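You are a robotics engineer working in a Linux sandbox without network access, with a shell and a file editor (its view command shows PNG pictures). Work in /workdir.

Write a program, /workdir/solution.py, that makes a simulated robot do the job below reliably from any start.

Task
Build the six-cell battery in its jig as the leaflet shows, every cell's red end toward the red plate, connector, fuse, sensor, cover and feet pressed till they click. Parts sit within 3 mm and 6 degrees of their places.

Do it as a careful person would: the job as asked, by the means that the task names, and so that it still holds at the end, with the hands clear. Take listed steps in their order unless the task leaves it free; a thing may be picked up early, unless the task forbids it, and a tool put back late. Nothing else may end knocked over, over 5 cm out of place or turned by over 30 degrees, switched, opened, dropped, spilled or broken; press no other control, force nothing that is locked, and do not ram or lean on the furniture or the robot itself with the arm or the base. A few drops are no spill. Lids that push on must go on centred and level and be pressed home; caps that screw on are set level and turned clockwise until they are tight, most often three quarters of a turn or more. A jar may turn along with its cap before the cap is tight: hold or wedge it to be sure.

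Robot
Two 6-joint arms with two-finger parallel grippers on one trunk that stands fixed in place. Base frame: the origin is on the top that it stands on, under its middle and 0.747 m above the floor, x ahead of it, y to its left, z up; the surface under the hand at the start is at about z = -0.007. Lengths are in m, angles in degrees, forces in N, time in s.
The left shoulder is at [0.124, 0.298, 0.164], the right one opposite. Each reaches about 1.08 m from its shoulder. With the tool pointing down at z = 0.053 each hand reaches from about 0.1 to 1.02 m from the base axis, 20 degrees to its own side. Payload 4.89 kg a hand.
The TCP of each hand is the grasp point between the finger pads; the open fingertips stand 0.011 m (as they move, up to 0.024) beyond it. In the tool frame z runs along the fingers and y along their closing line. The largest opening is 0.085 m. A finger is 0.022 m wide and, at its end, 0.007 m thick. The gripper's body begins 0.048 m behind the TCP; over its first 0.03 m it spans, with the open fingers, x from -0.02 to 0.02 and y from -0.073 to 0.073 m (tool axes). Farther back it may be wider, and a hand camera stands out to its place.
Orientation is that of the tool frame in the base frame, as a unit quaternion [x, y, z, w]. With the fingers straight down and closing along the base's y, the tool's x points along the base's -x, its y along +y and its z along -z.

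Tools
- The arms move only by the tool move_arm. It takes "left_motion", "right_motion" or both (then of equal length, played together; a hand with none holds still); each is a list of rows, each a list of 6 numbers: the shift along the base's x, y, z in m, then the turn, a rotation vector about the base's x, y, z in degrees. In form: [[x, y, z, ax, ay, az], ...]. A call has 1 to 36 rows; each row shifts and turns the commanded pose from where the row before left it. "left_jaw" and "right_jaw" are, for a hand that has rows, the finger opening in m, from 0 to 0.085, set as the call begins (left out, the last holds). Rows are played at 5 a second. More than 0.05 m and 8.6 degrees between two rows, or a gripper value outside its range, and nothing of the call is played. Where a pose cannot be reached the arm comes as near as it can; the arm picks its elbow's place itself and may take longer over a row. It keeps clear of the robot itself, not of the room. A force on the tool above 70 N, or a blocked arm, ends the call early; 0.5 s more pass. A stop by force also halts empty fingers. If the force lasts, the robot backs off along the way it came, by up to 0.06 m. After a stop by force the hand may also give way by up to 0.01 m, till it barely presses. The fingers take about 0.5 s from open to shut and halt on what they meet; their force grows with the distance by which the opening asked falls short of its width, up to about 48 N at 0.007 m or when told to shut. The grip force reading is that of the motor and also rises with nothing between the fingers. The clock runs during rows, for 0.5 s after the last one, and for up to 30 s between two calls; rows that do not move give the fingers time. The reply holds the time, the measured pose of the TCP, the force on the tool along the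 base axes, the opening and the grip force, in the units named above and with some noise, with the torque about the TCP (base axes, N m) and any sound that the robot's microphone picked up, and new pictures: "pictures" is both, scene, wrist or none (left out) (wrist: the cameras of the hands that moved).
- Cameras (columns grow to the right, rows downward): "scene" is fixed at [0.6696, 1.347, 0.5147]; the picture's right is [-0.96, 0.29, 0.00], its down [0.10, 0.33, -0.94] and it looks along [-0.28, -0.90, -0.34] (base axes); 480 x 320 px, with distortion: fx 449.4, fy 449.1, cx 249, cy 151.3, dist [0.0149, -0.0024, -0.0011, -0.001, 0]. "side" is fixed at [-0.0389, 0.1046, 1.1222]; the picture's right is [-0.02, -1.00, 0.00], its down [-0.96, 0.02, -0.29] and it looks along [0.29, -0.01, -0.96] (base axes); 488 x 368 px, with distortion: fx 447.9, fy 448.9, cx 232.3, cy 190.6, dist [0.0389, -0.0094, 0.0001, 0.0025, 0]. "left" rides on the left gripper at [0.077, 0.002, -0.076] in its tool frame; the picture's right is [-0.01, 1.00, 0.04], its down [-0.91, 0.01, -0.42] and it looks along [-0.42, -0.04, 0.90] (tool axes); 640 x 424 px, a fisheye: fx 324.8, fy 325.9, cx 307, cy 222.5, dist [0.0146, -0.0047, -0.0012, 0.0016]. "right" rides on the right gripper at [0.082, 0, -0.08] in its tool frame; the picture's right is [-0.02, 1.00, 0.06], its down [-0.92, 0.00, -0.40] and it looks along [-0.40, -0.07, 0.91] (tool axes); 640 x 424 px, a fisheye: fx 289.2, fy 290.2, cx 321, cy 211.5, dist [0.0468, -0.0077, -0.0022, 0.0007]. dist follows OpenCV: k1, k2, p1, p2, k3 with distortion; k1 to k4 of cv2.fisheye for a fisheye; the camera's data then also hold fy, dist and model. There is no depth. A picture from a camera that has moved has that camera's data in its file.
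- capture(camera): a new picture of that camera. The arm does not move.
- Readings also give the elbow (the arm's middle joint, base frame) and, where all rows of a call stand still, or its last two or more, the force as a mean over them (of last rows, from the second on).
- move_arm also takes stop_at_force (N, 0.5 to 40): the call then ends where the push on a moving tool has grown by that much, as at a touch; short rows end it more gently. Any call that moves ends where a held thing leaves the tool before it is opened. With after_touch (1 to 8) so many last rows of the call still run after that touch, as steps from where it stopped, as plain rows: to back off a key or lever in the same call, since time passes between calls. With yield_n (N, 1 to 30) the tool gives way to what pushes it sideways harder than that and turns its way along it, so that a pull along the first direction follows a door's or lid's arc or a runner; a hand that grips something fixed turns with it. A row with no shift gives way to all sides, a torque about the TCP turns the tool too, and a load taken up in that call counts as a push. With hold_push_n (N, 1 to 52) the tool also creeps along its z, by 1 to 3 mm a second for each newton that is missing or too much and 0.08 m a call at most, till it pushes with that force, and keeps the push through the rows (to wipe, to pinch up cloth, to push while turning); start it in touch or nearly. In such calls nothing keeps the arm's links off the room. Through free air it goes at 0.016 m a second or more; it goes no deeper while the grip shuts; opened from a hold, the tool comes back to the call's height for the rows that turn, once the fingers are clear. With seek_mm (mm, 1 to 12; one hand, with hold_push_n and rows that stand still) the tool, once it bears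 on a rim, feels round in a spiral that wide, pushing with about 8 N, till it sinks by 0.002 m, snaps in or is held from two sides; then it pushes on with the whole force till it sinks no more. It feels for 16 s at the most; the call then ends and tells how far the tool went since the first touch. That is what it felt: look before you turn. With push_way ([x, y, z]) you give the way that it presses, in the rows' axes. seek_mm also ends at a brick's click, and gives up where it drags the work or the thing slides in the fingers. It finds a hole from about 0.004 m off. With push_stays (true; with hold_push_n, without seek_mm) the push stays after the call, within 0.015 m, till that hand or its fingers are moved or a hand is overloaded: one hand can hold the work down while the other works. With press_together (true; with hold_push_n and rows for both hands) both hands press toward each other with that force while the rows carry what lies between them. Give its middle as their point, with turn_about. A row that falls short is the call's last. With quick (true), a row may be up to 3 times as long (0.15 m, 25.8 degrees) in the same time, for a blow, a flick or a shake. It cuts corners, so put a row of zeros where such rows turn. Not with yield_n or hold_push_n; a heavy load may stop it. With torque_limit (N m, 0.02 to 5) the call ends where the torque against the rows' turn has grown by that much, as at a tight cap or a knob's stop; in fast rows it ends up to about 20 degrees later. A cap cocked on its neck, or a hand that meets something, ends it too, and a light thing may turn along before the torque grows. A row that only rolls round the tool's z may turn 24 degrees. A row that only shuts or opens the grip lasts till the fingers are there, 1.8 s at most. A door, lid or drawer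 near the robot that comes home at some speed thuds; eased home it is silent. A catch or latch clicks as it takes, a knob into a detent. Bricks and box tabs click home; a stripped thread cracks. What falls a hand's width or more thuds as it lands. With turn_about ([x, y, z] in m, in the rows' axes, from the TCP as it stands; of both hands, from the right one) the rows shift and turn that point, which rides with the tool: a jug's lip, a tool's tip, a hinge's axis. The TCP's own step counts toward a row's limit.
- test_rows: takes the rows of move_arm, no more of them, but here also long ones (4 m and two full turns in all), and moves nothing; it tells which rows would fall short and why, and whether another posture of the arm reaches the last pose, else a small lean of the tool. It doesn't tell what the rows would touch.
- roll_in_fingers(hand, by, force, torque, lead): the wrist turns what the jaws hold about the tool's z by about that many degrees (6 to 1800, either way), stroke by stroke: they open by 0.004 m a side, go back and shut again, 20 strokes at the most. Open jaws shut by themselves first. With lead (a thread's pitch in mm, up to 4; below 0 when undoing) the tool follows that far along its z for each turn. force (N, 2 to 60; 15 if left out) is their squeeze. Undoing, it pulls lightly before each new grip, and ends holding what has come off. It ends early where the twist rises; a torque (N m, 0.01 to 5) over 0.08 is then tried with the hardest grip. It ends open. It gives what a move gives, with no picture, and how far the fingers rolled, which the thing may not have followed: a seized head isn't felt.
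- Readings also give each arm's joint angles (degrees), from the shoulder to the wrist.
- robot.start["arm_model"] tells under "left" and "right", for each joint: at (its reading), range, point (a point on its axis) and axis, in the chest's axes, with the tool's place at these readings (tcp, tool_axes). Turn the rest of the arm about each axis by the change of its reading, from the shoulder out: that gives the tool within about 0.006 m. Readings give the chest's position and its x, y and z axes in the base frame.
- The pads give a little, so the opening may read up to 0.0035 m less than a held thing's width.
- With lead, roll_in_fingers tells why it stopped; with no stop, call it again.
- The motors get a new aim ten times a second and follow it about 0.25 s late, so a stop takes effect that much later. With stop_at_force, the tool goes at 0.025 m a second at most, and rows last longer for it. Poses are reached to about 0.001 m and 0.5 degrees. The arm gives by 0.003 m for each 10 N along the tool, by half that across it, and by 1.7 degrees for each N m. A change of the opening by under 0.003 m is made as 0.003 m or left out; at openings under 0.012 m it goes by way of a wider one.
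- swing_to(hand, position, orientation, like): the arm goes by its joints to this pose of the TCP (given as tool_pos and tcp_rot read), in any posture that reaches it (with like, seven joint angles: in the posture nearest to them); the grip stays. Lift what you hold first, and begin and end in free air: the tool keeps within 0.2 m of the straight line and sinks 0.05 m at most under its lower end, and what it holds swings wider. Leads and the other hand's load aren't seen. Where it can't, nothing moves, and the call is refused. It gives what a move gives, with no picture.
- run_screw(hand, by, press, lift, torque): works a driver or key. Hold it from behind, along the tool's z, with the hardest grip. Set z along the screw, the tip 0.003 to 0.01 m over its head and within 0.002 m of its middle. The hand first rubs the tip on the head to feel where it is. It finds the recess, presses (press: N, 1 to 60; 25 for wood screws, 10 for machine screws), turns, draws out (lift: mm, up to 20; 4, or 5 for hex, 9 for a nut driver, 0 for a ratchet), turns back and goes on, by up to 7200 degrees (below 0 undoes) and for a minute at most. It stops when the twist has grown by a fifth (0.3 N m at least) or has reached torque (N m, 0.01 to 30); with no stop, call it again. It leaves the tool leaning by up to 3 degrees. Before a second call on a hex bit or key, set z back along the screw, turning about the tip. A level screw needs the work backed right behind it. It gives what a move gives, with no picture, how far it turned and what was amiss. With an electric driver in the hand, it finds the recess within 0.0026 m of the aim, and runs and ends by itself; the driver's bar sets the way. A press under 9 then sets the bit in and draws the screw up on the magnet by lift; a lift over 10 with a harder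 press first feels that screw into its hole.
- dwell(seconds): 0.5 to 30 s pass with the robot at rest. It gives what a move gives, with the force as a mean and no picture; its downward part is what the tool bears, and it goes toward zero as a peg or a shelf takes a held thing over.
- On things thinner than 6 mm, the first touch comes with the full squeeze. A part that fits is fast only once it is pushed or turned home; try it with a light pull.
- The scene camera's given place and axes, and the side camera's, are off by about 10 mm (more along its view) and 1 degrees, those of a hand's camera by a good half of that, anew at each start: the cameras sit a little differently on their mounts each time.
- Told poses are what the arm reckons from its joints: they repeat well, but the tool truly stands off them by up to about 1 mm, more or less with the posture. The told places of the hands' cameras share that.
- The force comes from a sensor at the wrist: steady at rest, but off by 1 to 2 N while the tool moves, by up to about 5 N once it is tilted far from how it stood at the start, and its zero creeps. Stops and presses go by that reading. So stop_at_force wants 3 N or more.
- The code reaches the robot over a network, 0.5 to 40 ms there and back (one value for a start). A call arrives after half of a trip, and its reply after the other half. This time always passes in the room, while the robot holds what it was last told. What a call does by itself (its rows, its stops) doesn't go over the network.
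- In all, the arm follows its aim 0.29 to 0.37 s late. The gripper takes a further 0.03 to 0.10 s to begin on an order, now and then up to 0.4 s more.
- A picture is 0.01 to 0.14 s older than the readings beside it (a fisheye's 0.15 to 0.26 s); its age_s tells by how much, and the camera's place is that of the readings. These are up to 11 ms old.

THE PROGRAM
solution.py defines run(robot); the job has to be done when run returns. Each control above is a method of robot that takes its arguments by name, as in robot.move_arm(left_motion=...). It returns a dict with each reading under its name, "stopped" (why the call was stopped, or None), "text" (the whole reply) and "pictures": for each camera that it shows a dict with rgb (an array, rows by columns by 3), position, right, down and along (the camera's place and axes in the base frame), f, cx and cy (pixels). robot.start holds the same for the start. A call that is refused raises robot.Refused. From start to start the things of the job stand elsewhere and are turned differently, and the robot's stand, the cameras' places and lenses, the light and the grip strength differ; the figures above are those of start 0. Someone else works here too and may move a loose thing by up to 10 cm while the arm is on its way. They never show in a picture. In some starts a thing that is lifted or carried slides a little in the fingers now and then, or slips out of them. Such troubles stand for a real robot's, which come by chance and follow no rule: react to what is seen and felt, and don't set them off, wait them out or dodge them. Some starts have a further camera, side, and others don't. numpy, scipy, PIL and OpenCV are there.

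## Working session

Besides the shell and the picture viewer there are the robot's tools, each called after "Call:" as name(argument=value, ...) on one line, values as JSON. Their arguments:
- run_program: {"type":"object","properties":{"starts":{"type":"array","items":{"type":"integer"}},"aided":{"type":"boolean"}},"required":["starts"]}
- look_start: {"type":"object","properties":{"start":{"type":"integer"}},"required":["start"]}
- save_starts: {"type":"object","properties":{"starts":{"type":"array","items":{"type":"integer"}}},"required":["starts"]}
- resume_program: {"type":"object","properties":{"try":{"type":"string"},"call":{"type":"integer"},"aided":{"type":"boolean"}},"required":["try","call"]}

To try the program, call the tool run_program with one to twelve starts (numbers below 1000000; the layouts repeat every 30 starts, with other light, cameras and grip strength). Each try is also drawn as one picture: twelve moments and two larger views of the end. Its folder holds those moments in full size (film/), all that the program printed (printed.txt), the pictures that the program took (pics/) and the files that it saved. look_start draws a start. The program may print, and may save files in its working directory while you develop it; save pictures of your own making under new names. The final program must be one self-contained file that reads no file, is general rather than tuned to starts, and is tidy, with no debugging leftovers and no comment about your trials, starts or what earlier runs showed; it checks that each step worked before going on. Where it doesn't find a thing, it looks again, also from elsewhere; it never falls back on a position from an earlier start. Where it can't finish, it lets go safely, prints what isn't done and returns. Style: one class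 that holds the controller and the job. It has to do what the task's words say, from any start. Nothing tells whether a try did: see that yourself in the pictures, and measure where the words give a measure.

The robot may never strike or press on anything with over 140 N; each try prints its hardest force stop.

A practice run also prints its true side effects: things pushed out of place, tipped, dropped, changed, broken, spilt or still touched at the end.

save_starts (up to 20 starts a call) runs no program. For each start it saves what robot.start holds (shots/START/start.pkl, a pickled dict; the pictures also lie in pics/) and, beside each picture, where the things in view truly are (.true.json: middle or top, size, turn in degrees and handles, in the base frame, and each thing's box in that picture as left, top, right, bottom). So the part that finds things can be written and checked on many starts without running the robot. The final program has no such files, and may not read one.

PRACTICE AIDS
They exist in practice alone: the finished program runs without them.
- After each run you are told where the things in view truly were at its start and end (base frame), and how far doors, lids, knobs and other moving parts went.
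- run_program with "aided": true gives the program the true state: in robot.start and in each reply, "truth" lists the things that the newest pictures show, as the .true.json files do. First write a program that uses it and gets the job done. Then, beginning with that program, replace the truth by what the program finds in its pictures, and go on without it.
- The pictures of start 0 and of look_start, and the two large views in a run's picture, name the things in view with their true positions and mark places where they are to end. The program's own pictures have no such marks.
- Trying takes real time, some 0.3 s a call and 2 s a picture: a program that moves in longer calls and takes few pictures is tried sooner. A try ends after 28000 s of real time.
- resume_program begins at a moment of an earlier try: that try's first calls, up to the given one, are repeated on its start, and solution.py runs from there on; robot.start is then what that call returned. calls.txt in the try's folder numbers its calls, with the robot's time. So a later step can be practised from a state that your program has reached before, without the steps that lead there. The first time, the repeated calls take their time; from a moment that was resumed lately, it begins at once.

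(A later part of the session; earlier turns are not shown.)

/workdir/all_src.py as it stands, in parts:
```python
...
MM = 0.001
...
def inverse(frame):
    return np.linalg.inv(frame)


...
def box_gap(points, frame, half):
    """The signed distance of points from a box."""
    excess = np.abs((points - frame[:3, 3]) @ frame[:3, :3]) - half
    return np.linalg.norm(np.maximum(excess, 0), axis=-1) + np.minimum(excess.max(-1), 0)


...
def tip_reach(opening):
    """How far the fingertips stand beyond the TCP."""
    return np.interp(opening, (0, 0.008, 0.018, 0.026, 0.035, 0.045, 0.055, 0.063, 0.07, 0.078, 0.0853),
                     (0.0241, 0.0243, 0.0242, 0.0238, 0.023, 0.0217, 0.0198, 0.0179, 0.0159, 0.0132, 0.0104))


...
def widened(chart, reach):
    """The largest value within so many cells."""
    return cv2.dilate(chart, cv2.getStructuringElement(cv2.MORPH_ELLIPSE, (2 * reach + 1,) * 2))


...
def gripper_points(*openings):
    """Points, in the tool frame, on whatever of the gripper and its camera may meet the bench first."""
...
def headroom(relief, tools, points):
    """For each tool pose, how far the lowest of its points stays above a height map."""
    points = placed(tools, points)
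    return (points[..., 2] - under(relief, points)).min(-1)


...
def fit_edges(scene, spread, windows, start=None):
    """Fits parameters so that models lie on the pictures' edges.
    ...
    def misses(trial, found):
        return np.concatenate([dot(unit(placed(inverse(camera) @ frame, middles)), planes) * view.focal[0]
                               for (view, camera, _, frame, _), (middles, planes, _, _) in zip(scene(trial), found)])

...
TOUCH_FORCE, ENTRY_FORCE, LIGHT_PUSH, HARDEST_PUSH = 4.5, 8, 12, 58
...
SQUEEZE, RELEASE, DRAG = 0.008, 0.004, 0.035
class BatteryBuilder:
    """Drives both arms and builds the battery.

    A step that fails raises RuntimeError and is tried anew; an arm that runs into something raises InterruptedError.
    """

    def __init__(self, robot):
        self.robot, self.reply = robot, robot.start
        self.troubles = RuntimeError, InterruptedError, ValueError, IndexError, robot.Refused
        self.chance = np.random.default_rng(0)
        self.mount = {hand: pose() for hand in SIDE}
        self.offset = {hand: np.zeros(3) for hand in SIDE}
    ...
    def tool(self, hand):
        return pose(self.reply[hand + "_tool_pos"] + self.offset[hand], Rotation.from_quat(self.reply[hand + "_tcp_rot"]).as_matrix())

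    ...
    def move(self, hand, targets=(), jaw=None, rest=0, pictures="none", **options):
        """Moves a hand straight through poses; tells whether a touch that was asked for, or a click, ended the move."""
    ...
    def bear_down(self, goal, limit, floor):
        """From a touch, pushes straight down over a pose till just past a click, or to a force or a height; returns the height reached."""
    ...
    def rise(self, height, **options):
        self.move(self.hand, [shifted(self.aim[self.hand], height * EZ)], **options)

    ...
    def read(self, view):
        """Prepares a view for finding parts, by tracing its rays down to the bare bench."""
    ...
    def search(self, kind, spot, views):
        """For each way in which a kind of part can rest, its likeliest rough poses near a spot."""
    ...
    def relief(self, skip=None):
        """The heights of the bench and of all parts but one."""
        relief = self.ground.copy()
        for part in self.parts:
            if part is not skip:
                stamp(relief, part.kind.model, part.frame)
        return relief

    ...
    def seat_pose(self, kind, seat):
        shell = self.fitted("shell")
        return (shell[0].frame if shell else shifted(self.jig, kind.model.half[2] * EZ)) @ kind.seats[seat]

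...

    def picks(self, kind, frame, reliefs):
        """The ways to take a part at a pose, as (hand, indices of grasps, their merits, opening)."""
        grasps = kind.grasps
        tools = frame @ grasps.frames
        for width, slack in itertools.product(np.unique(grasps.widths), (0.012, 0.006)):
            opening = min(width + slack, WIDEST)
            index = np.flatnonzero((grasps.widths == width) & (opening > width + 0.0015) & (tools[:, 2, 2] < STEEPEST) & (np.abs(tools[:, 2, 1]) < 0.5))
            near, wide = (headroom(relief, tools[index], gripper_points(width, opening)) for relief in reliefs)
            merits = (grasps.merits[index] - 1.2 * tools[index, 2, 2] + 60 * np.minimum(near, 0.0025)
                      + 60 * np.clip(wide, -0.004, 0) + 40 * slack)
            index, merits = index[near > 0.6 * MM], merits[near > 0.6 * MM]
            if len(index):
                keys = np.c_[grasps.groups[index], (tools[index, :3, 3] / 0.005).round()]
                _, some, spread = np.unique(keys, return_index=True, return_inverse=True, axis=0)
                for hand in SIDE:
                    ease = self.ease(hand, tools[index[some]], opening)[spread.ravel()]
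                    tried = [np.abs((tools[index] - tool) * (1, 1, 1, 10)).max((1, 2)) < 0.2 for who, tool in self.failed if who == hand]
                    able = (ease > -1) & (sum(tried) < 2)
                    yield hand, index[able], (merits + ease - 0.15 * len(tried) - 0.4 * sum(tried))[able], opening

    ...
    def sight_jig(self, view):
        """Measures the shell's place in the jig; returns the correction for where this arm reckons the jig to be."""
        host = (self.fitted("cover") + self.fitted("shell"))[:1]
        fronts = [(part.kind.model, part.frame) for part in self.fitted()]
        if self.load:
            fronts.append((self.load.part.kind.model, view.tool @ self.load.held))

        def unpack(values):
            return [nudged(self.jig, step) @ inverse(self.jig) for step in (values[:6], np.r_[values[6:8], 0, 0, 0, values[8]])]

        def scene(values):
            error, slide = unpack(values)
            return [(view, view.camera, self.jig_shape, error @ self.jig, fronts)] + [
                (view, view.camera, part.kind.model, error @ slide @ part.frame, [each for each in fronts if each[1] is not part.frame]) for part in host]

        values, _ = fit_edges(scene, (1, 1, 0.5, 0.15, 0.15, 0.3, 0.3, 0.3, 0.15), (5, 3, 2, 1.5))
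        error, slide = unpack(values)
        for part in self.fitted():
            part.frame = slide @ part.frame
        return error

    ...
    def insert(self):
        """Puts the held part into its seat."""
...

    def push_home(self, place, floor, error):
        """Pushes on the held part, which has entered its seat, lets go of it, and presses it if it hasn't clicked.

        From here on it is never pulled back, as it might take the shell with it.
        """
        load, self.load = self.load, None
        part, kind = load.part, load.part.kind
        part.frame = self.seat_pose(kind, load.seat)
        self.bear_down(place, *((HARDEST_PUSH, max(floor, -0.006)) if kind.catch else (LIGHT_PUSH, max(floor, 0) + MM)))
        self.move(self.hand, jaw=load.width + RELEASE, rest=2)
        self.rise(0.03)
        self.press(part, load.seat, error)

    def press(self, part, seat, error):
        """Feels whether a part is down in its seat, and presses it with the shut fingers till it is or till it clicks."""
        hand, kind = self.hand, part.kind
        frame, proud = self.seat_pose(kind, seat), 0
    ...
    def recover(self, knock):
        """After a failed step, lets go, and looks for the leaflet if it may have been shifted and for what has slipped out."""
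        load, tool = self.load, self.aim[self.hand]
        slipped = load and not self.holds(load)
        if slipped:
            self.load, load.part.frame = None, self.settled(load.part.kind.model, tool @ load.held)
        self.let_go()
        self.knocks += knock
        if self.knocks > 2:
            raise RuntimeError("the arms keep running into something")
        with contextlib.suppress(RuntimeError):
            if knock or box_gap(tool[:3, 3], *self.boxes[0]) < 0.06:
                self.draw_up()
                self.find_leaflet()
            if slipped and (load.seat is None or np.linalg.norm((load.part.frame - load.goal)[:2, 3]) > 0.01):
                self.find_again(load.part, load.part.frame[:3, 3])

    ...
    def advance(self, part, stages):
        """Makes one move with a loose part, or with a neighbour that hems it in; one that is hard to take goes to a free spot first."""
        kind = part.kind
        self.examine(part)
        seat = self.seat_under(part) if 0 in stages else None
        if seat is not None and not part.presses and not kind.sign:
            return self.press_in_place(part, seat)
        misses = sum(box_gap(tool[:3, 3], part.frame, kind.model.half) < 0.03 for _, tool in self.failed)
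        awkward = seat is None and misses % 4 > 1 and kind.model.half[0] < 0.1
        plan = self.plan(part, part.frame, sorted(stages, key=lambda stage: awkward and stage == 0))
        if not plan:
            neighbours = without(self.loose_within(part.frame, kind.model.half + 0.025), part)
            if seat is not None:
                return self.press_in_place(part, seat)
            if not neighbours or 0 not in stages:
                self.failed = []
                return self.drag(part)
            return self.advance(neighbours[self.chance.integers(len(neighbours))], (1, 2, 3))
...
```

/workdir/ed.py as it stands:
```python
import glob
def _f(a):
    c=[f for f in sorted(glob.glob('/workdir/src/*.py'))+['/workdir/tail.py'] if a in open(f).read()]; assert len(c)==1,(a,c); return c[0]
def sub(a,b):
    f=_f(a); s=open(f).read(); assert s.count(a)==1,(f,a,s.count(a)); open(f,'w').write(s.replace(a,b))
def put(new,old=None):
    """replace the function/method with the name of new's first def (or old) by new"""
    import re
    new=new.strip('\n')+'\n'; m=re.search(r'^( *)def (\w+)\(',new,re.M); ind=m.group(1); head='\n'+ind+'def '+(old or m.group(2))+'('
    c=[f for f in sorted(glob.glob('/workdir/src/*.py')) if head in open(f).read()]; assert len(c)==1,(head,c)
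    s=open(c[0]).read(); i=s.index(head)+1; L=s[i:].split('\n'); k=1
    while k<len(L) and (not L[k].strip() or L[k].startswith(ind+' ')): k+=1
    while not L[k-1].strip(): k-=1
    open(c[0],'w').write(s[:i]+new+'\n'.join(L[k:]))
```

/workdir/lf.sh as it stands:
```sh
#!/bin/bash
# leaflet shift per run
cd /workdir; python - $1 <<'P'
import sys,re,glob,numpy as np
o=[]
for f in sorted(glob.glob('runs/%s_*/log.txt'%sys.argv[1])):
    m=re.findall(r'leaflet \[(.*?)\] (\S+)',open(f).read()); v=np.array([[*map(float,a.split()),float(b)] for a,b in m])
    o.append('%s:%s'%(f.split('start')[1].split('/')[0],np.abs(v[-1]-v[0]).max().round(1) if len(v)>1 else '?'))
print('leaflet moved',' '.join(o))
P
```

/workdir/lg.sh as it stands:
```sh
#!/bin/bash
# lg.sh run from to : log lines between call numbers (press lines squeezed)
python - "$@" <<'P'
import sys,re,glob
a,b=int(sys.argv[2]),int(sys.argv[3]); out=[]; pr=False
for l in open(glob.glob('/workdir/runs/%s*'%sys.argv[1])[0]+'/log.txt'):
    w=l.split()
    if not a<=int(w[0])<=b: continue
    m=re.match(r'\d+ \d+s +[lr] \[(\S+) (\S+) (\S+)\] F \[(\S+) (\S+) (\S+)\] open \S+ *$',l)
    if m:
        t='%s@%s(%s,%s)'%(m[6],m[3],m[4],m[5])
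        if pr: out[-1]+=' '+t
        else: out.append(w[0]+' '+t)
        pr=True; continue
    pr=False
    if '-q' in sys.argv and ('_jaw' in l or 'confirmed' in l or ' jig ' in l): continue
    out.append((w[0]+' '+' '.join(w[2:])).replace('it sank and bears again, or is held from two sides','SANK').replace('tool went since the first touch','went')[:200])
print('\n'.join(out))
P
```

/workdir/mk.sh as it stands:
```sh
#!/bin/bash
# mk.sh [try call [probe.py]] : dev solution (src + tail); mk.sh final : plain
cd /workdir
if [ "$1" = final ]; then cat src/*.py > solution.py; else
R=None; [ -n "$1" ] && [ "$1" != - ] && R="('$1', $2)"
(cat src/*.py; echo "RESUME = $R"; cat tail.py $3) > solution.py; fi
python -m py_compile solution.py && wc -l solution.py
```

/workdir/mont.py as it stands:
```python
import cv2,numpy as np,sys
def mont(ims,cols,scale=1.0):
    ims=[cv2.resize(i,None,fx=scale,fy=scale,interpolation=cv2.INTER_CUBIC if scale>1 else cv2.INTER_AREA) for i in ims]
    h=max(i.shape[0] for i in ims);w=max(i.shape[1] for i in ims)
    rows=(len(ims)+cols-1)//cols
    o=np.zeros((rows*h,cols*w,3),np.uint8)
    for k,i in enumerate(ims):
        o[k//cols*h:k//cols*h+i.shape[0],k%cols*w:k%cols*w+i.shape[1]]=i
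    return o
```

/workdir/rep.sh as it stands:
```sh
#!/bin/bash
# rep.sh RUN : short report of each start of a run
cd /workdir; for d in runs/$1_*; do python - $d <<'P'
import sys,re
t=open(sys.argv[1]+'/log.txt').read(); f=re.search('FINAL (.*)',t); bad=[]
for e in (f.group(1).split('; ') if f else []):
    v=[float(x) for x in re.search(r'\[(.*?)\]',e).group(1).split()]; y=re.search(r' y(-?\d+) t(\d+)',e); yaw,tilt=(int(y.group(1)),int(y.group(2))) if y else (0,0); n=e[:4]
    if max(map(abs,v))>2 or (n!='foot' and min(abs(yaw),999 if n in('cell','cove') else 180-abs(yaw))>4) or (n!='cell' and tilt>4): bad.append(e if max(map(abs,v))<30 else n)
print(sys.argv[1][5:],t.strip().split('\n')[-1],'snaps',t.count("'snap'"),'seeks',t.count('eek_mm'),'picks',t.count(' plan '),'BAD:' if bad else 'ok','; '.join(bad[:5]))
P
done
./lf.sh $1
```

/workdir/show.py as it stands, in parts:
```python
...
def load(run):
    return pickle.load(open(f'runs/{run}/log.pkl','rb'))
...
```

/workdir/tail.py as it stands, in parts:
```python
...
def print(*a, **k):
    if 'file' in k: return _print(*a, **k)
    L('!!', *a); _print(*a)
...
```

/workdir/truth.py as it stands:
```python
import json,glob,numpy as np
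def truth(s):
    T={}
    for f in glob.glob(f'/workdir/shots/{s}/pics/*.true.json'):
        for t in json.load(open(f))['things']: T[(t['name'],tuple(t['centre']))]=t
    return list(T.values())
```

```bash
cd /workdir && cp -r src old/src_031 && python - <<'P'
from ed import *
put('''
    def push_home(self, place, floor, error):
        """Pushes on the held part, which has entered its seat, lets go of it, and presses it if it hasn't clicked.

        From here on it is never pulled back, as it might take the shell with it; nor may the fingers pinch the shell's walls.
        """
        load, self.load = self.load, None
        part, kind = load.part, load.part.kind
        part.frame, relief = self.seat_pose(kind, load.seat), widened(self.relief(part), 1)
        self.bear_down(place, *((HARDEST_PUSH, max(floor, -0.006)) if kind.catch else (LIGHT_PUSH, max(floor, 0) + MM)))
        openings = load.width + RELEASE * np.arange(1, 4 if kind.catch else 2)
        spares = np.minimum.accumulate([headroom(relief, inverse(error) @ self.aim[self.hand], gripper_points(each)) for each in openings])
        self.move(self.hand, jaw=openings[spares > min(spares[0], MM) - MM][-1], rest=2)
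        self.rise(0.03)
        self.press(part, load.seat, error)
''')
sub('''        values, _ = fit_edges(scene, (1, 1, 0.5, 0.15, 0.15, 0.3, 0.3, 0.3, 0.15), (5, 3, 2, 1.5))
''','''        values, support = fit_edges(scene, (1, 1, 0.5, 0.15, 0.15, 0.3, 0.3, 0.3, 0.15), (5, 3, 2, 1.5))
        if host and support[1] < 0.33 and not (self.load and self.load.part.kind.name == "cover"):
            raise InterruptedError(f"the {host[0].kind.name} doesn't show in the jig")
''')
sub('''raise RuntimeError("the arms keep running into something")''','''raise RuntimeError("things are not as they were seen, time and again")''')
sub('''an arm that runs into something raises InterruptedError.''','''a knock, or a battery that has left its place, raises InterruptedError.''')
P
python - <<'P'
import pickle,numpy as np,collections
o=pickle.load(open('/workdir/cases/sj0.bin','rb'))+pickle.load(open('/workdir/cases/sj1.bin','rb'))
D=collections.defaultdict(list)
for r in o: D[r[2]].append((round(r[4],2),r[0][:3]+r[0][9:],r[1]))
for k,v in D.items():
    v=[x for x in v if x[1]!='031114']
    print(k,len(v),sorted(v)[:4])
P
grep -n "can't go" runs/030_start108/log.txt | head -3; ./lg.sh 030_start108 1 2000 -q | grep -E "plan|!!" | sed -n 10,50p
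```

```text
minus plate 38 [(np.float64(0.63), '024104', 195), (np.float64(0.69), '02478', 204), (np.float64(0.69), '027119', 172), (np.float64(0.69), '029100', 199)]
link plate 75 [(np.float64(0.59), '02783', 216), (np.float64(0.6), '031113', 214), (np.float64(0.66), '02781', 224), (np.float64(0.66), '030109', 277)]
plus plate 37 [(np.float64(0.68), '031113', 323), (np.float64(0.7), '02376', 303), (np.float64(0.72), '024104', 364), (np.float64(0.72), '02996', 322)]
board 37 [(np.float64(0.59), '02368', 375), (np.float64(0.61), '02783', 392), (np.float64(0.61), '029101', 387), (np.float64(0.61), '02999', 453)]
connector 37 [(np.float64(0.58), '02998', 548), (np.float64(0.63), '02996', 529), (np.float64(0.64), '02376', 423), (np.float64(0.64), '02999', 530)]
fuse 37 [(np.float64(0.61), '02996', 611), (np.float64(0.64), '02368', 555), (np.float64(0.64), '02376', 508), (np.float64(0.64), '024104', 602)]
sensor 37 [(np.float64(0.58), '02379', 809), (np.float64(0.58), '02996', 684), (np.float64(0.6), '02376', 588), (np.float64(0.6), '030111', 770)]
cell 222 [(np.float64(0.57), '02786', 941), (np.float64(0.57), '031138', 727), (np.float64(0.59), '02368', 813), (np.float64(0.59), '02478', 1039)]
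cover 37 [(np.float64(0.0), '023104', 1912), (np.float64(0.0), '02368', 945), (np.float64(0.0), '02376', 929), (np.float64(0.0), '02377', 1104)]
foot 74 [(np.float64(0.59), '030111', 1288), (np.float64(0.59), '031113', 1076), (np.float64(0.6), '031138', 1305), (np.float64(0.62), '030110', 1023)]
None 0 []
187:704 938s !! cell: the left arm can't go that way
207:776 1040s !! cell: the right arm can't go that way
215:799 1078s !! cell: the right arm can't go that way
472 plan right seat None w 27/39 tilt 31>60 tip [-0 3.3 1.9] [202 12.6 5]
502 plan right seat 0 w 8/20 tilt 0>0 tip [0 0 2.2] [337.7 -73.3 17.4]
548 plan right seat None w 15/27 tilt 60>30 tip [-0 6.3 -1] [202 12.6 3.3]
578 plan right seat 0 w 8/20 tilt 0>0 tip [4 0 0.5] [334.2 -102.2 15.8]
625 plan right seat None w 12/24 tilt 53>37 tip [-0 7.1 -0.6] [203 22.4 3.3]
653 plan right seat 0 w 8/20 tilt 0>0 tip [0 0 0.5] [331.7 -123.5 15.8]
699 plan left seat 0 w 63/75 tilt 30>0 tip [-0 0.3 0.5] [330.1 14.2 16.3]
704 !! cell: the left arm can't go that way
716 plan right seat 0 w 63/75 tilt 1>0 tip [0 0 0.7] [330.1 14.2 16.3]
768 plan right seat 1 w 63/75 tilt 37>7 tip [0 -1.2 1.7] [323.7 -54.4 16.3]
776 !! cell: the right arm can't go that way
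791 plan right seat 1 w 63/75 tilt 37>7 tip [0 -1.2 1.7] [323.7 -54.4 16.3]
799 !! cell: the right arm can't go that way
817 plan left seat 1 w 63/75 tilt 37>7 tip [0 -1.2 1.7] [323.7 -54.4 16.3]
822 !! cell: the left arm can't go that way
834 plan left seat 1 w 63/75 tilt 45>0 tip [0 -2.5 3.2] [323.7 -54.4 16.3]
839 !! cell: the left arm can't go that way
851 plan left seat 1 w 63/75 tilt 17>0 tip [-0 4.4 0.8] [323.7 -54.4 16.3]
857 !! cell: the left arm can't go that way
869 plan right seat 1 w 63/75 tilt 38>7 tip [0 -1.2 1.7] [323.7 -54.4 16.3]
877 !! cell: the right arm can't go that way
895 plan right seat 1 w 63/75 tilt 37>7 tip [0 -1.2 1.7] [323.7 -54.4 16.3]
903 !! cell: the right arm can't go that way
918 plan right seat 1 w 63/75 tilt 61>15 tip [-0 -0.4 4.4] [323.7 -54.4 16.3]
926 !! cell: the right arm can't go that way
944 plan left seat None w 18/30 tilt 24>30 tip [13.7 -0 -2.2] [183.2 -74.9 3.7]
974 plan left seat 1 w 63/75 tilt 0>0 tip [0 0 0.7] [323.7 -54.4 16.3]
1017 plan right seat 2 w 63/75 tilt 1>0 tip [0 -2 0.7] [316.5 -123 16.3]
1065 plan right seat 3 w 63/75 tilt 30>0 tip [-0 1.5 1.5] [310 16.5 16.3]
1108 plan right seat 4 w 63/75 tilt 1>0 tip [0 0 0.7] [302.9 -52.2 16.3]
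1151 plan right seat 5 w 63/75 tilt 1>0 tip [0 0 0.7] [295.6 -120.9 16.3]
1197 plan left seat 0 w 56/68 tilt 2>0 tip [0 0 -1.1] [318.8 -53.8 21.6]
1238 plan left seat 0 w 13/25 tilt 0>0 tip [0 0 1.1] [348.6 33.8 28.2]
1298 plan right seat 1 w 13/25 tilt 0>0 tip [0 0 1.1] [330.5 -145.7 28.2]
1366 !! The battery is built.
```

```bash
cd /workdir && diff -r old/src_031 src; grep -n "tried" src/h_plan.py
```

```text
diff -r old/src_031/e_robot.py src/e_robot.py
19c19
<     A step that fails raises RuntimeError and is tried anew; an arm that runs into something raises InterruptedError.
---
>     A step that fails raises RuntimeError and is tried anew; a knock, or a battery that has left its place, raises InterruptedError.
diff -r old/src_031/i_job.py src/i_job.py
69c69,71
<         values, _ = fit_edges(scene, (1, 1, 0.5, 0.15, 0.15, 0.3, 0.3, 0.3, 0.15), (5, 3, 2, 1.5))
---
>         values, support = fit_edges(scene, (1, 1, 0.5, 0.15, 0.15, 0.3, 0.3, 0.3, 0.15), (5, 3, 2, 1.5))
>         if host and support[1] < 0.33 and not (self.load and self.load.part.kind.name == "cover"):
>             raise InterruptedError(f"the {host[0].kind.name} doesn't show in the jig")
139c141
<         From here on it is never pulled back, as it might take the shell with it.
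---
>         From here on it is never pulled back, as it might take the shell with it; nor may the fingers pinch the shell's walls.
143c145
<         part.frame = self.seat_pose(kind, load.seat)
---
>         part.frame, relief = self.seat_pose(kind, load.seat), widened(self.relief(part), 1)
145c147,149
<         self.move(self.hand, jaw=load.width + RELEASE, rest=2)
---
>         openings = load.width + RELEASE * np.arange(1, 4 if kind.catch else 2)
>         spares = np.minimum.accumulate([headroom(relief, inverse(error) @ self.aim[self.hand], gripper_points(each)) for each in openings])
>         self.move(self.hand, jaw=openings[spares > min(spares[0], MM) - MM][-1], rest=2)
267c271
<             raise RuntimeError("the arms keep running into something")
---
>             raise RuntimeError("things are not as they were seen, time and again")
64:                    tried = [np.abs((tools[index] - tool) * (1, 1, 1, 10)).max((1, 2)) < 0.2 for who, tool in self.failed if who == hand]
65:                    able = (ease > -1) & (sum(tried) < 2)
66:                    yield hand, index[able], (merits + ease - 0.15 * len(tried) - 0.4 * sum(tried))[able], opening
```

```bash
cd /workdir && python - <<'P'
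from ed import *
sub('''        if host and support[1] < 0.33 and not (self.load and self.load.part.kind.name == "cover"):''','''        if host and self.load and self.load.part.kind.name != "cover" and support[1] < 0.33:''')
sub('''    def picks(self, kind, frame, reliefs):''','''    def misses(self, kind, frame):
        """The tool poses from which a part at a pose has been taken in vain."""
        return [tool for _, tool in self.failed if box_gap(tool[:3, 3], frame, kind.model.half) < 0.03]

    def picks(self, kind, frame, reliefs):''')
sub('''                      + 60 * np.clip(wide, -0.004, 0) + 40 * slack)
''','''                      + 60 * np.clip(wide, -0.004, 0) + 40 * slack)
            merits -= 0.25 * sum(np.abs(tools[index, :3, 1] @ tool[:3, 1]) > 0.9 for tool in self.misses(kind, frame)[1:])
''')
sub('''        misses = sum(box_gap(tool[:3, 3], part.frame, kind.model.half) < 0.03 for _, tool in self.failed)
        awkward = seat is None and misses % 4 > 1 and kind.model.half[0] < 0.1
''','''        awkward = seat is None and len(self.misses(kind, part.frame)) % 4 > 1 and kind.model.half[0] < 0.1
''')
P
ls runs/031_start114/state_* | sed 's/.*state_//' | sort -n | tr '\n' ' '; ./lg.sh 031_start114 600 790 | cut -c1-170 | head -70
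```

```text
101.pkl 150.pkl 199.pkl 252.pkl 281.pkl 311.pkl 354.pkl 397.pkl 443.pkl 473.pkl 520.pkl 551.pkl 596.pkl 633.pkl 685.pkl 689.pkl 749.pkl 778.pkl 807.pkl 836.pkl 865.pkl 894.pkl 923.pkl 952.pkl 981.pkl 1010.pkl 1039.pkl 1068.pkl 1097.pkl 1126.pkl 1155.pkl 1184.pkl 1213.pkl 1242.pkl 1271.pkl 1300.pkl 1329.pkl 1358.pkl 1381.pkl 1410.pkl 1433.pkl 1462.pkl 1491.pkl 1520.pkl 1549.pkl 1578.pkl 1607.pkl 1636.pkl 1665.pkl 1694.pkl 1723.pkl 1752.pkl 1781.pkl 1810.pkl 1839.pkl 1862.pkl 1891.pkl 1920.pkl 1949.pkl 1978.pkl 2007.pkl 2030.pkl 2059.pkl 2088.pkl 2117.pkl 2146.pkl 2175.pkl 2204.pkl 2233.pkl 2262.pkl 2291.pkl 603 test left hand would fall short: row 26 (row 26: the arm would meet the robot's body; short by 0.015 m and 6.0 degrees; no clear posture reaches the last pose from he
609 examined up [0 1 0] est-true [0.2 0.5 -0.4] yaw 1 tilt 90
609 plan right seat None w 12/24 tilt 60>30 tip [-0 6.4 -0.8] [367.1 39.7 2.4]
615 confirmed [-0.5 -0.2 0 0 -0 -0] est-true [-0.2 0.3 -0.4] yaw 1 tilt 90
616 r ht_jaw 0.0239 [208.2 -511.4 82] F [1 -1 0] open 23.6/0
620 lower -1.0 err [-0.2 -1.1 -1]
623 r ht_jaw 0.0039 [210.9 -478 15.3] F [0 -2 2] open 12.0/53
628 load [-0.7 -0 1 0 -0.4 -0] sup None est-true [-0.1 1.2 0.4] yaw 1 tilt 1
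630 lower -0.4 err [0.2 -0.3 -0.4]
631 r ht_jaw 0.0159 [367.4 20.6 23.8] F [1 -1 0] open 15.6/0
633 == sensor [367.1 39.7 2.4] wall 1025
642 examined up [0 -0 1] est-true [-0.3 0.8 0.4] yaw -0 tilt 0
642 plan right seat 0 w 8/20 tilt 0>0 tip [0 0 -0.3] [311.1 -157.8 14.8]
646 confirmed [-0 -0.3 0 0 -0 1] est-true [-0.4 0.5 0.4] yaw 1 tilt 0
647 r ht_jaw 0.0198 [367 38.8 84.3] F [1 -0 -1] open 19.6/0
651 lower None err [0.3 0.3 0.1]
652 r ht_jaw 0 [367.1 38.8 26.5] F [1 -0 1] open 8.0/78
660 load [0.2 0 0 -0 0.7 0] sup None est-true [-0.4 0.3 -0.5] yaw -0 tilt 1
660 jig [0.4 -0.4 0.2 0 -0 -0.1] shell [-0.6 -0.3 -0.1]
664 lower None err [0.3 -0.4 0.3]
666 10@40.3(-1,-2) 14@40.2(0,-2) 19@40.1(1,-1) 28@40(0,-2) 31@39.9(1,-0) 36@39.8(0,-1) 39@39.8(3,-3) 44@39.6(1,-0)
682 r [311.6 -157.9 39] F [2 1 47] open 7.6/78 {'heard': 'snap'}
685 r ht_jaw 0.0118 [311.5 -157.9 39.2] F [0 -1 1] open 12.4/0
689 == cell [236.5 -374.2 8.7] wall 1082
701 l ft_jaw 0.085 [237.6 -358 152.7] F [-0 -1 0] open 85.2/0 {'heard': 'thud'}
702 l ft_jaw 0.085 [242.4 -370.8 80.5] F [-1 -1 -0] open 85.2/0 {'heard': 'thud, thud, thud, thud'}
702 examined up [0 -0 1] est-true [-0.1 0.1 -0.3] yaw 0 tilt 8
702 plan right seat 0 w 65/77 tilt 16>0 tip [-0 0.3 1.1] [268.6 -23.2 15.4]
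708 confirmed [-0 -0.5 0 -0 -0 0.1] est-true [-0.2 -0.3 -0.3] yaw 0 tilt 8
709 r ht_jaw 0.0766 [252.7 -375 86.4] F [1 0 -0] open 76.8/0
713 lower None err [0.1 -0.2 -0.6]
714 r ht_jaw 0.0566 [242.2 -374.8 26.2] F [-0 0 -1] open 64.4/47
723 load [-0.8 -0 1.5 0 0.1 -0] sup None est-true [-1.6 0.4 -1.5] yaw -0 tilt 23
723 jig [-0 -0.4 0.1 -0 0 -0.1] shell [-1 -0.3 -0.1]
727 lower None err [0.1 -0.6 -0.5]
730 r ht_jaw 0.0686 [269.6 -23.8 41.1] F [1 -1 -0] open 68.4/0
736 lower None err [-0.1 0.4 -2.9]
740 !! cell: the cell isn't home in its seat
741 r ht_jaw 0.006 [268.1 -23.4 84.2] F [1 -0 -1] open 6.0/0
749 stock cover [237 213] 1.17; cell [367 -30] 1.15; cell [399 -177] 1.06; cell [244 -258] 1.01; cell [337 -242] 0.94; cell [270 -24] 0.81; foot [333 -308] 0.54 MISSING [
749 == cell [270.1 -24.9 16.8] wall 1183
758 examined up [-0 -0 1] est-true [-0.7 0.5 -0.7] yaw -0 tilt 22
761 jig [0.1 -0.3 -0.1 -0 -0 -0.2] shell [-1 -0.3 -0.1]
765 lower None err [0.4 -0.2 -2.8]
769 !! cell: the cell isn't home in its seat
770 r ht_jaw 0.006 [268.8 -23.8 84.2] F [1 -0 -0] open 6.0/0
778 stock cover [237 212] 0.53; cell [367 -30] 1.09; cell [337 -243] 0.93; cell [269 -23] 1.14; cell [244 -258] 0.91; cell [400 -177] 0.86; foot [332 -305] 0.64; foot [78
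778 == cell [269.6 -23.5 12.9] wall 1229
787 examined up [-0 -0 1] est-true [-0.6 0.5 -0.4] yaw -0 tilt 22
790 jig [-0.2 -0.3 0.1 -0 0 -0.2] shell [-0.9 -0.3 -0.2]
```

```bash
cd /workdir && ./mk.sh 031_start114 633
```

```text
2238 solution.py
```

Call:
resume_program(try="031_start114", call=633, aided=true)

```text
start 114: the program ran to its end; ended at 1440 s after 525 calls; force stops 0; side effects: none; picture: runs/033_start114/film.png
truly, at the start (base frame, m): battery shell middle [0.339, 0.244, 0.009], turned -82.0 degrees; minus plate middle [0.174, -0.154, 0.002], turned 30.0 degrees; link plate middle [0.092, 0.286, -0.004], turned 41.0 degrees; link plate middle [0.175, 0.156, 0.008], turned 48.0 degrees; plus plate middle [-0.003, 0.142, 0.002], turned -107.0 degrees; battery cell middle [0.241, -0.259, 0.003], turned -11.0 degrees; battery cell middle [0.367, -0.031, 0.003], turned 158.0 degrees; battery cell middle [0.237, -0.374, 0.009], turned -94.0 degrees; battery cell middle [0.4, -0.178, 0.003], turned 9.0 degrees; battery cell middle [0.338, -0.243, 0.003], turned 175.0 degrees; battery cell middle [0.373, -0.618, 0.003], turned 85.0 degrees; protection board middle [0.56, -0.387, 0.003], turned 180.0 degrees; battery connector middle [0.294, -0.333, 0.005], turned 39.0 degrees; thermal fuse middle [0.367, -0.538, 0.004], turned -158.0 degrees; heat sensor middle [0.213, -0.457, -0.002], turned -6.0 degrees; battery cover middle [0.238, 0.213, 0.006], turned 108.0 degrees
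truly, at the end (base frame, m): battery shell middle [0.278, -0.094, 0.013], turned -79.0 degrees; minus plate middle [0.252, 0.009, 0.015], turned -79.0 degrees; link plate middle [0.279, -0.129, 0.015], turned 101.0 degrees; link plate middle [0.266, -0.06, 0.015], turned -79.0 degrees; plus plate middle [0.293, -0.199, 0.015], turned 101.0 degrees; battery cell middle [0.296, -0.162, 0.016], turned -79.0 degrees; battery cell middle [0.284, -0.092, 0.016], turned -79.0 degrees; battery cell middle [0.27, -0.023, 0.016], turned -79.0 degrees; battery cell middle [0.275, -0.166, 0.015], turned -79.0 degrees; battery cell middle [0.249, -0.027, 0.016], turned -79.0 degrees; battery cell middle [0.262, -0.097, 0.016], turned -79.0 degrees; protection board middle [0.29, -0.047, 0.015], turned 101.0 degrees; battery connector middle [0.302, -0.107, 0.017], turned -79.0 degrees; thermal fuse middle [0.308, -0.136, 0.016], turned -79.0 degrees; battery cover middle [0.278, -0.094, 0.022], turned -79.0 degrees; rubber foot middle [0.317, -0.18, 0.029], turned 0.0 degrees
The battery is built.
```

```bash
cd /workdir && ./rep.sh 033; ./lg.sh 033_start114 633 730 | cut -c1-170 | head -30; grep -E "snap" -A3 runs/033_start114/log.txt | grep -E "snap|jaw" | cut -c1-150; ./mk.sh
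```

```text
033_start114 1157 1440s done wall 1033 cpu 55 snaps 4 seeks 0 picks 10 BAD: senso [-0.2 -0.3 2.3] y0 t0
leaflet moved 114:?
633 == sensor [367.1 39.7 2.4] wall 513
642 examined up [-0 -0 1] est-true [-0.4 0.6 0.4] yaw -1 tilt 0
642 plan right seat 0 w 8/20 tilt 0>0 tip [0 0 -0.3] [311.1 -157.8 14.8]
646 confirmed [0 -0.1 0 0 -0 0.6] est-true [-0.4 0.5 0.4] yaw -0 tilt 0
647 r ht_jaw 0.0198 [366.7 38.8 84] F [1 -1 -0] open 20.4/0
651 lower None err [0.2 0.5 0.1]
652 r ht_jaw 0 [366.9 39 26.4] F [1 -1 0] open 8.0/78
660 load [0 0 -0.2 -0 0.8 0] sup None est-true [0.2 0.3 0.2] yaw 0 tilt 1
660 jig [0.4 -0.6 0 0 -0 -0.1] shell [-0.6 -0.3 -0.1]
664 lower None err [0.6 0.1 0.7]
668 14@40.4(0,-1) 20@40.2(-1,-1) 25@40.2(0,-1) 28@40.1(2,-0) 33@40.1(0,-1) 38@40.1(-0,2) 41@40.1(1,-0) 46@40(1,0)
684 r [312 -157.8 39] F [2 -1 47] open 7.6/77 {'heard': 'snap'}
687 r ht_jaw 0.0198 [312.1 -157.7 39.1] F [1 -1 -0] open 19.2/0 {'heard': 'pop'}
691 == cell [236.5 -374.2 8.7] wall 571
704 examined up [-0 0 1] est-true [-0.2 0.1 -0.3] yaw 1 tilt 8
704 plan left seat 0 w 65/77 tilt 1>0 tip [0 0 2.5] [268.6 -23.2 15.4]
707 confirmed [0.1 0.1 0 0 0 -0.3] est-true [-0.1 0.2 -0.3] yaw 0 tilt 8
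708 l ft_jaw 0.0766 [235.8 -374.4 84.9] F [-0 -1 0] open 77.2/0
712 lower None err [0.1 -0.3 0.3]
713 l ft_jaw 0.0566 [236.6 -374.2 29.5] F [0 -0 4] open 64.4/47
721 load [-0.1 -0.1 0.5 0 -0.2 -0] sup None est-true [-1 0.7 -0.8] yaw -0 tilt 6
721 jig [0.5 -0.1 0.7 -0 -0 0.2] shell [-0.2 -0.2 0]
725 lower None err [0.3 -0.4 0.6]
730 l ft_jaw 0.0686 [269.3 -23.4 41.5] F [-0 -1 0] open 68.4/0
684 892s  r [312 -157.8 39] F [2 -1 47] open 7.6/77 {'heard': 'snap'}
687 894s  r ht_jaw 0.0198 [312.1 -157.7 39.1] F [1 -1 -0] open 19.2/0 {'heard': 'pop'}
1039 1308s  l _force 8 [277.5 -93.3 40.3] F [-0 -1 -3] open 57.6/54 TOUCH {'heard': 'snap'}
1044 1312s  l ft_jaw 0.0696 [277 -93.5 41.1] F [0 -1 0] open 69.6/0 
1085 1359s  l [280.4 1 54.3] F [-1 -1 16] open 13.6/50 {'heard': 'snap'}
1090 1362s  l ft_jaw 0.0255 [280.5 0.9 54.5] F [0 -1 1] open 25.2/0 
1133 1421s  r [316.9 -180.8 53.3] F [1 -0 9] open 13.6/52 {'heard': 'snap'}
1138 1424s  r ht_jaw 0.0255 [316.9 -180.7 53.5] F [1 -1 1] open 25.2/0 
1143 1427s  r ht_jaw 0.0312 [316.4 -180.8 108.4] F [0 -1 -0] open 31.2/0 
2238 solution.py
```

```bash
cd /workdir && grep -h -o "'heard': '[^']*'" runs/*/log.txt | sort | uniq -c; grep -B3 -A2 "pop" runs/*/log.txt | cut -c1-200 | head -60; grep -h FINAL runs/0[23]*/log.txt | grep -o -E "(senso|fuse|conne) \[[^]]*\]" | awk '{print $1, $4}' | tr -d ']' | sort -k1,1 -k2,2g | awk '{a[$1]=a[$1]" "$2} END{for(k in a) print k, a[k]}'; sed -n 1,3p runs/033_start114/calls.txt; grep -n -E "^(5[0-6]|68[3-9])\b" runs/033_start114/calls.txt | cut -c1-300
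```

```text
      2 'heard': 'pop'
    423 'heard': 'snap'
      9 'heard': 'thud'
      1 'heard': 'thud, thud, thud, thud'
runs/029_start99/log.txt-729 971s  l [292.1 19.3 40.4] F [-1 4 47] open 7.9/53 
runs/029_start99/log.txt-731 972s  l [291.7 19 40.3] F [1 2 51] open 7.9/52 
runs/029_start99/log.txt-733 974s  l [292.1 19.5 39.9] F [-2 1 53] open 7.9/53 {'heard': 'snap'}
runs/029_start99/log.txt:735 974s  l [291.8 19.5 40.9] F [-0 1 3] open 7.9/52 {'heard': 'pop'}
runs/029_start99/log.txt-736 976s  l ft_jaw 0.0121 [291.9 19.6 40.5] F [0 1 1] open 11.5/0 
runs/029_start99/log.txt-740 978s == cell [414.6 115.1 3.4] wall 1088
--
runs/033_start114/log.txt-680 889s  r [312.5 -158 40.1] F [1 -0 41] open 8.0/78 
runs/033_start114/log.txt-682 890s  r [312.3 -158 40] F [1 0 46] open 8.0/77 
runs/033_start114/log.txt-684 892s  r [312 -157.8 39] F [2 -1 47] open 7.6/77 {'heard': 'snap'}
runs/033_start114/log.txt:687 894s  r ht_jaw 0.0198 [312.1 -157.7 39.1] F [1 -1 -0] open 19.2/0 {'heard': 'pop'}
runs/033_start114/log.txt-691 895s == cell [236.5 -374.2 8.7] wall 571
runs/033_start114/log.txt-704 921s  examined up [-0 0 1] est-true [-0.2 0.1 -0.3] yaw 1 tilt 8
senso  -14.8 -14.8 -11.8 0.1 0.1 0.1 0.1 0.2 0.2 0.2 0.2 0.2 0.2 0.2 0.3 0.3 0.3 0.3 0.3 0.3 0.3 0.3 0.3 0.3 0.3 0.3 0.4 0.4 0.4 0.4 1.1 1.1 1.1 1.1 1.1 1.2 1.2 1.2 1.3 1.3 1.3 1.3 1.3 1.3 1.4 2.3
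conne  -22.6 -22.6 -19.6 -0.4 0.2 0.2 0.3 0.3 0.3 0.3 0.3 0.4 0.4 0.4 0.5 0.5 0.5 0.5 0.5 0.5 0.5 0.5 0.5 0.5 0.5 0.5 0.5 0.5 0.5 0.6 0.6 0.6 0.6 0.6 0.7 0.7 0.7 0.7 0.8 1.2 1.2 1.3 1.3 1.3 1.3 1.3 1.3 1.4 1.5 1.5 1.6 1.6 1.7 1.7 1.8
fuse  -14.8 -14.8 -11.8 0.1 0.1 0.1 0.2 0.2 0.2 0.2 0.2 0.2 0.3 0.3 0.3 0.3 0.3 0.3 0.4 0.4 0.4 0.4 1.1 1.1 1.1 1.1 1.1 1.2 1.2 1.2 1.3 1.3 1.3 1.3 1.3 1.3 1.3 1.3 1.3 1.3 1.3 1.3 1.3 1.3 1.3 1.3 1.3 1.4 2.1 2.1 2.2 2.3
1 0.1 s test_rows
2 1.1 s move_arm
3 1.1 s test_rows
50:50 42.5 s test_rows
51:51 42.5 s test_rows
52:52 43.9 s move_arm
53:53 44.1 s test_rows
54:54 44.1 s test_rows
55:55 47.3 s move_arm
56:56 47.5 s test_rows
683:683 890.2 s test_rows
684:684 891.5 s move_arm
685:685 891.5 s test_rows
686:686 892.3 s move_arm
687:687 893.5 s move_arm
688:688 893.5 s test_rows
689:689 894.4 s move_arm
```

```bash
cd /workdir; cat > t_snap.py <<'P'
"""force-depth traces of click parts; heights relative to the planned home pose"""
import glob,re,sys,numpy as np
sys.path.insert(0,'.')
from dev import tip_reach
for f in sorted(glob.glob('runs/%s*/log.txt'%sys.argv[1])):
    t=open(f).read(); fin=re.search('FINAL (.*)',t); name=None; out=None
    for l in t.split('\n')+['== x']:
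        m=re.search(r'== (\w+)',l)
        if m:
            if out and name in sys.argv[2].split(','):
                z=fin and re.search(name[:5]+r' \[\S+ \S+ (\S+)\]',fin[1]); print(f[5:8]+'/'+f[14:-8],name[:4],'w%d'%w,'tip',tip,' '.join(out),'END',z and z[1])
            name=m[1]; out=None
        m=re.search(r' plan \w+ seat (\w+) w (\d+)/\d+ tilt \d+>(\d+) tip \[\S+ \S+ (\S+)\] \[\S+ \S+ (\S+)\]',l)
        if m: w,tilt,tip,gz=int(m[2]),int(m[3]),float(m[4]),float(m[5])
        m=re.search(r' load \[\S+ \S+ (\S+)',l)
        if m: dl=float(m[1])
        m=re.search(r' jig \[\S+ \S+ (\S+) .*shell',l)
        if m and name: out=out or []; home=gz+float(m[1])+tip+dl+1000*tip_reach(w/1000)*np.cos(np.radians(tilt))
        if out is None: continue
        m=re.search(r"\[\S+ \S+ (\S+)\] F \[\S+ \S+ (\S+)\] open (\S+)/",l)
        if m and float(m[1])-home<15: out.append('%s%s@%.1f%s'%('J' if 'jaw' in l else '',m[2],float(m[1])-home,'*' if 'snap' in l else '!POP' if 'pop' in l else ''))
        m=re.search(r' lower (\S+)',l)
        if m: out.append('L'+m[1][:4])
P
python t_snap.py 03 sensor,fuse | cut -c1-230; python t_snap.py 029 sensor,fuse | cut -c1-230
```

```text
030/105 fuse w8 tip -0.2 L4.0 11@4.8 15@3.9 16@1.9 19@0.2* J1@0.3 END 0.2
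030/105 sens w8 tip -0.2 LNone 12@0.4 21@0.5 23@0.4 27@-0.7* J1@-0.3 END 0.2
030/106 fuse w8 tip 0.3 LNone 6@1.3* J0@1.2 END 2.1
030/106 sens w8 tip 0.3 L8.0 LNone 10@1.4 15@1.3 20@1.2 25@0.3* J1@0.5 END 1.1
030/108 fuse w8 tip 0.5 L3.8 10@4.5 14@3.5 14@1.0 16@-0.4* J-0@-0.4 END 0.3
030/108 sens w8 tip 0.5 LNone 8@0.8 13@0.5 16@-0.9* J-0@-0.7 END 0.3
030/109 fuse w8 tip -0.4 L4.9 9@5.5 13@4.5 15@2.9 16@1.0* J-0@1.1 END 2.3
030/109 sens w8 tip 0.6 L6.1 7@0.3* J-1@1.0 END 1.3
030/110 fuse w8 tip -0.4 L5.4 11@6.3 16@5.1 19@4.6 23@4.2 17@0.3* J0@0.5 END 0.3
030/110 sens w8 tip 0.6 LNone 8@1.7 15@0.8* J1@0.9 END 0.3
030/111 fuse w8 tip -0.7 L3.9 10@4.5 14@3.5 12@0.5* J0@0.6 END None
030/111 sens w8 tip 0.3 LNone 13@0.8 17@0.8 22@0.7 26@0.6 28@0.6 33@0.5 35@0.5 37@-0.4* J2@0.1 END None
030/112 fuse w9 tip 1.4 LNone J-1@6.0 L4.3 7@6.5* END 1.1
030/112 sens w9 tip 0.4 LNone 9@1.3 14@1.2 22@1.0 24@1.2 26@0.2* J1@0.4 END 1.1
031/113 fuse w8 tip -0.3 L8.4 L4.0 9@4.3 7@0.7* 12@-0.2 J-0@-0.2 END 0.3
031/113 sens w8 tip -0.3 LNone J1@0.5 1@9.2* L-0.1 END 0.3
031/114 fuse w8 tip -0.3 L3.7 10@5.1 13@4.2 11@0.7* J1@0.9 END 1.3
031/114 sens w8 tip -0.3 LNone 10@1.3 14@1.2 19@1.1 28@1.0 31@0.9 36@0.8 39@0.8 44@0.6 47@0.0* J1@0.2 END 0.3
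031/115 fuse w8 tip 2.2 LNone J-1@6.3 L6.2 11@10.1 11@7.2* 14@6.4 END 1.2
031/115 sens w8 tip 0.2 LNone 10@0.4 J-0@0.8 L1.3 10@9.1* 16@8.9 END 1.2
031/116 fuse w7 tip -0.8 L3.6 10@4.2 14@3.0 14@0.9 J1@1.0 L2.0 10@10.4 14@8.5* 18@8.0 END 0.4
031/116 sens w7 tip 1.2 7@0.2* LNone 11@0.2 J0@0.3 END 1.4
031/117 fuse w8 tip 0.1 L6.8 9@7.6 14@6.9 20@6.5 25@5.4 26@5.3 30@4.8 32@4.8 27@1.7 28@0.2* J-0@0.4 END 0.2
031/117 sens w8 tip 0.1 L6.5 11@6.5 7@0.3 12@-0.1 17@-1.2* J0@-1.1 END 0.2
031/118 fuse w8 tip -0.3 L3.8 10@4.7 12@3.7 11@0.3* J-0@0.4 END 1.3
031/118 sens w8 tip -0.3 LNone 3@-0.1* J0@-0.2 END 0.3
031/138 fuse w8 tip -0.5 L3.7 10@4.6 14@3.5 11@0.5* J0@0.6 END 1.3
031/138 sens w8 tip 0.5 LNone 9@1.2 14@1.0 19@0.9 27@0.7 30@0.6 34@0.0* J0@0.1 END 0.3
033/114 sens w8 tip -0.3 LNone 14@1.8 20@1.6 25@1.6 28@1.5 33@1.5 38@1.5 41@1.5 46@1.4 47@0.4* J-0@0.5!POP END 2.3
029/100 fuse w8 tip -0.3 L5.7 10@4.7 14@4.3 17@2.9 22@2.3 24@2.2 27@1.4 29@0.6 29@-0.4 30@-1.5 J1@-1.2 L2.0 10@9.3 15@7.8* END 1.3
029/100 sens w8 tip -0.3 LNone 11@1.6 16@0.7* J0@1.0 END None
029/101 fuse w8 tip -0.4 L4.7 8@5.0 8@4.2 12@2.9 10@-0.8* J1@-0.6 END 0.3
029/101 sens w8 tip 0.6 LNone 9@1.5 17@1.2 22@1.0 22@0.1* J1@0.2 END None
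029/102 fuse w8 tip -0.3 LNone 11@-0.4* J-0@-0.3 END None
029/102 sens w8 tip -0.3 LNone 5@1.2* J-1@1.2 END None
029/96 fuse w8 tip -0.3 L3.2 10@3.2 6@-0.3* J-1@0.0 END 1.3
029/96 sens w8 tip 0.7 L7.4 1@0.3* LNone J-1@0.3 END 1.3
029/97 fuse w8 tip 1.3 L7.4 L7.3 L9.9 L7.3 12@6.6 14@5.3 19@4.2 16@0.3* J0@0.3 END 1.1
029/97 sens w8 tip 0.3 L1.5 15@1.1 18@0.1* J1@0.2 END 1.1
029/98 fuse w8 tip 0.1 L6.8 L6.8 L6.9 L6.9 L7.0 L8.6 L6.9 8@7.5 10@7.0 13@5.7 17@5.1 13@0.4* J2@-0.1 END 0.2
029/98 sens w8 tip 0.1 LNone 11@1.9 16@1.8 21@1.7 26@1.6 32@1.5 33@1.4 35@0.5* J0@0.8 END 0.2
029/99 fuse w8 tip -0.1 L5.3 12@6.1 15@5.5 20@4.5 25@3.9 22@2.1 23@0.7* J1@1.2 END 1.2
029/99 sens w8 tip -0.1 LNone 9@2.1 14@2.0 22@1.9 25@1.8 30@1.8 33@1.7 37@1.7 39@1.5 44@1.1 47@1.1 51@1.0 53@0.6* 3@1.6!POP J1@1.2 END 1.2
```

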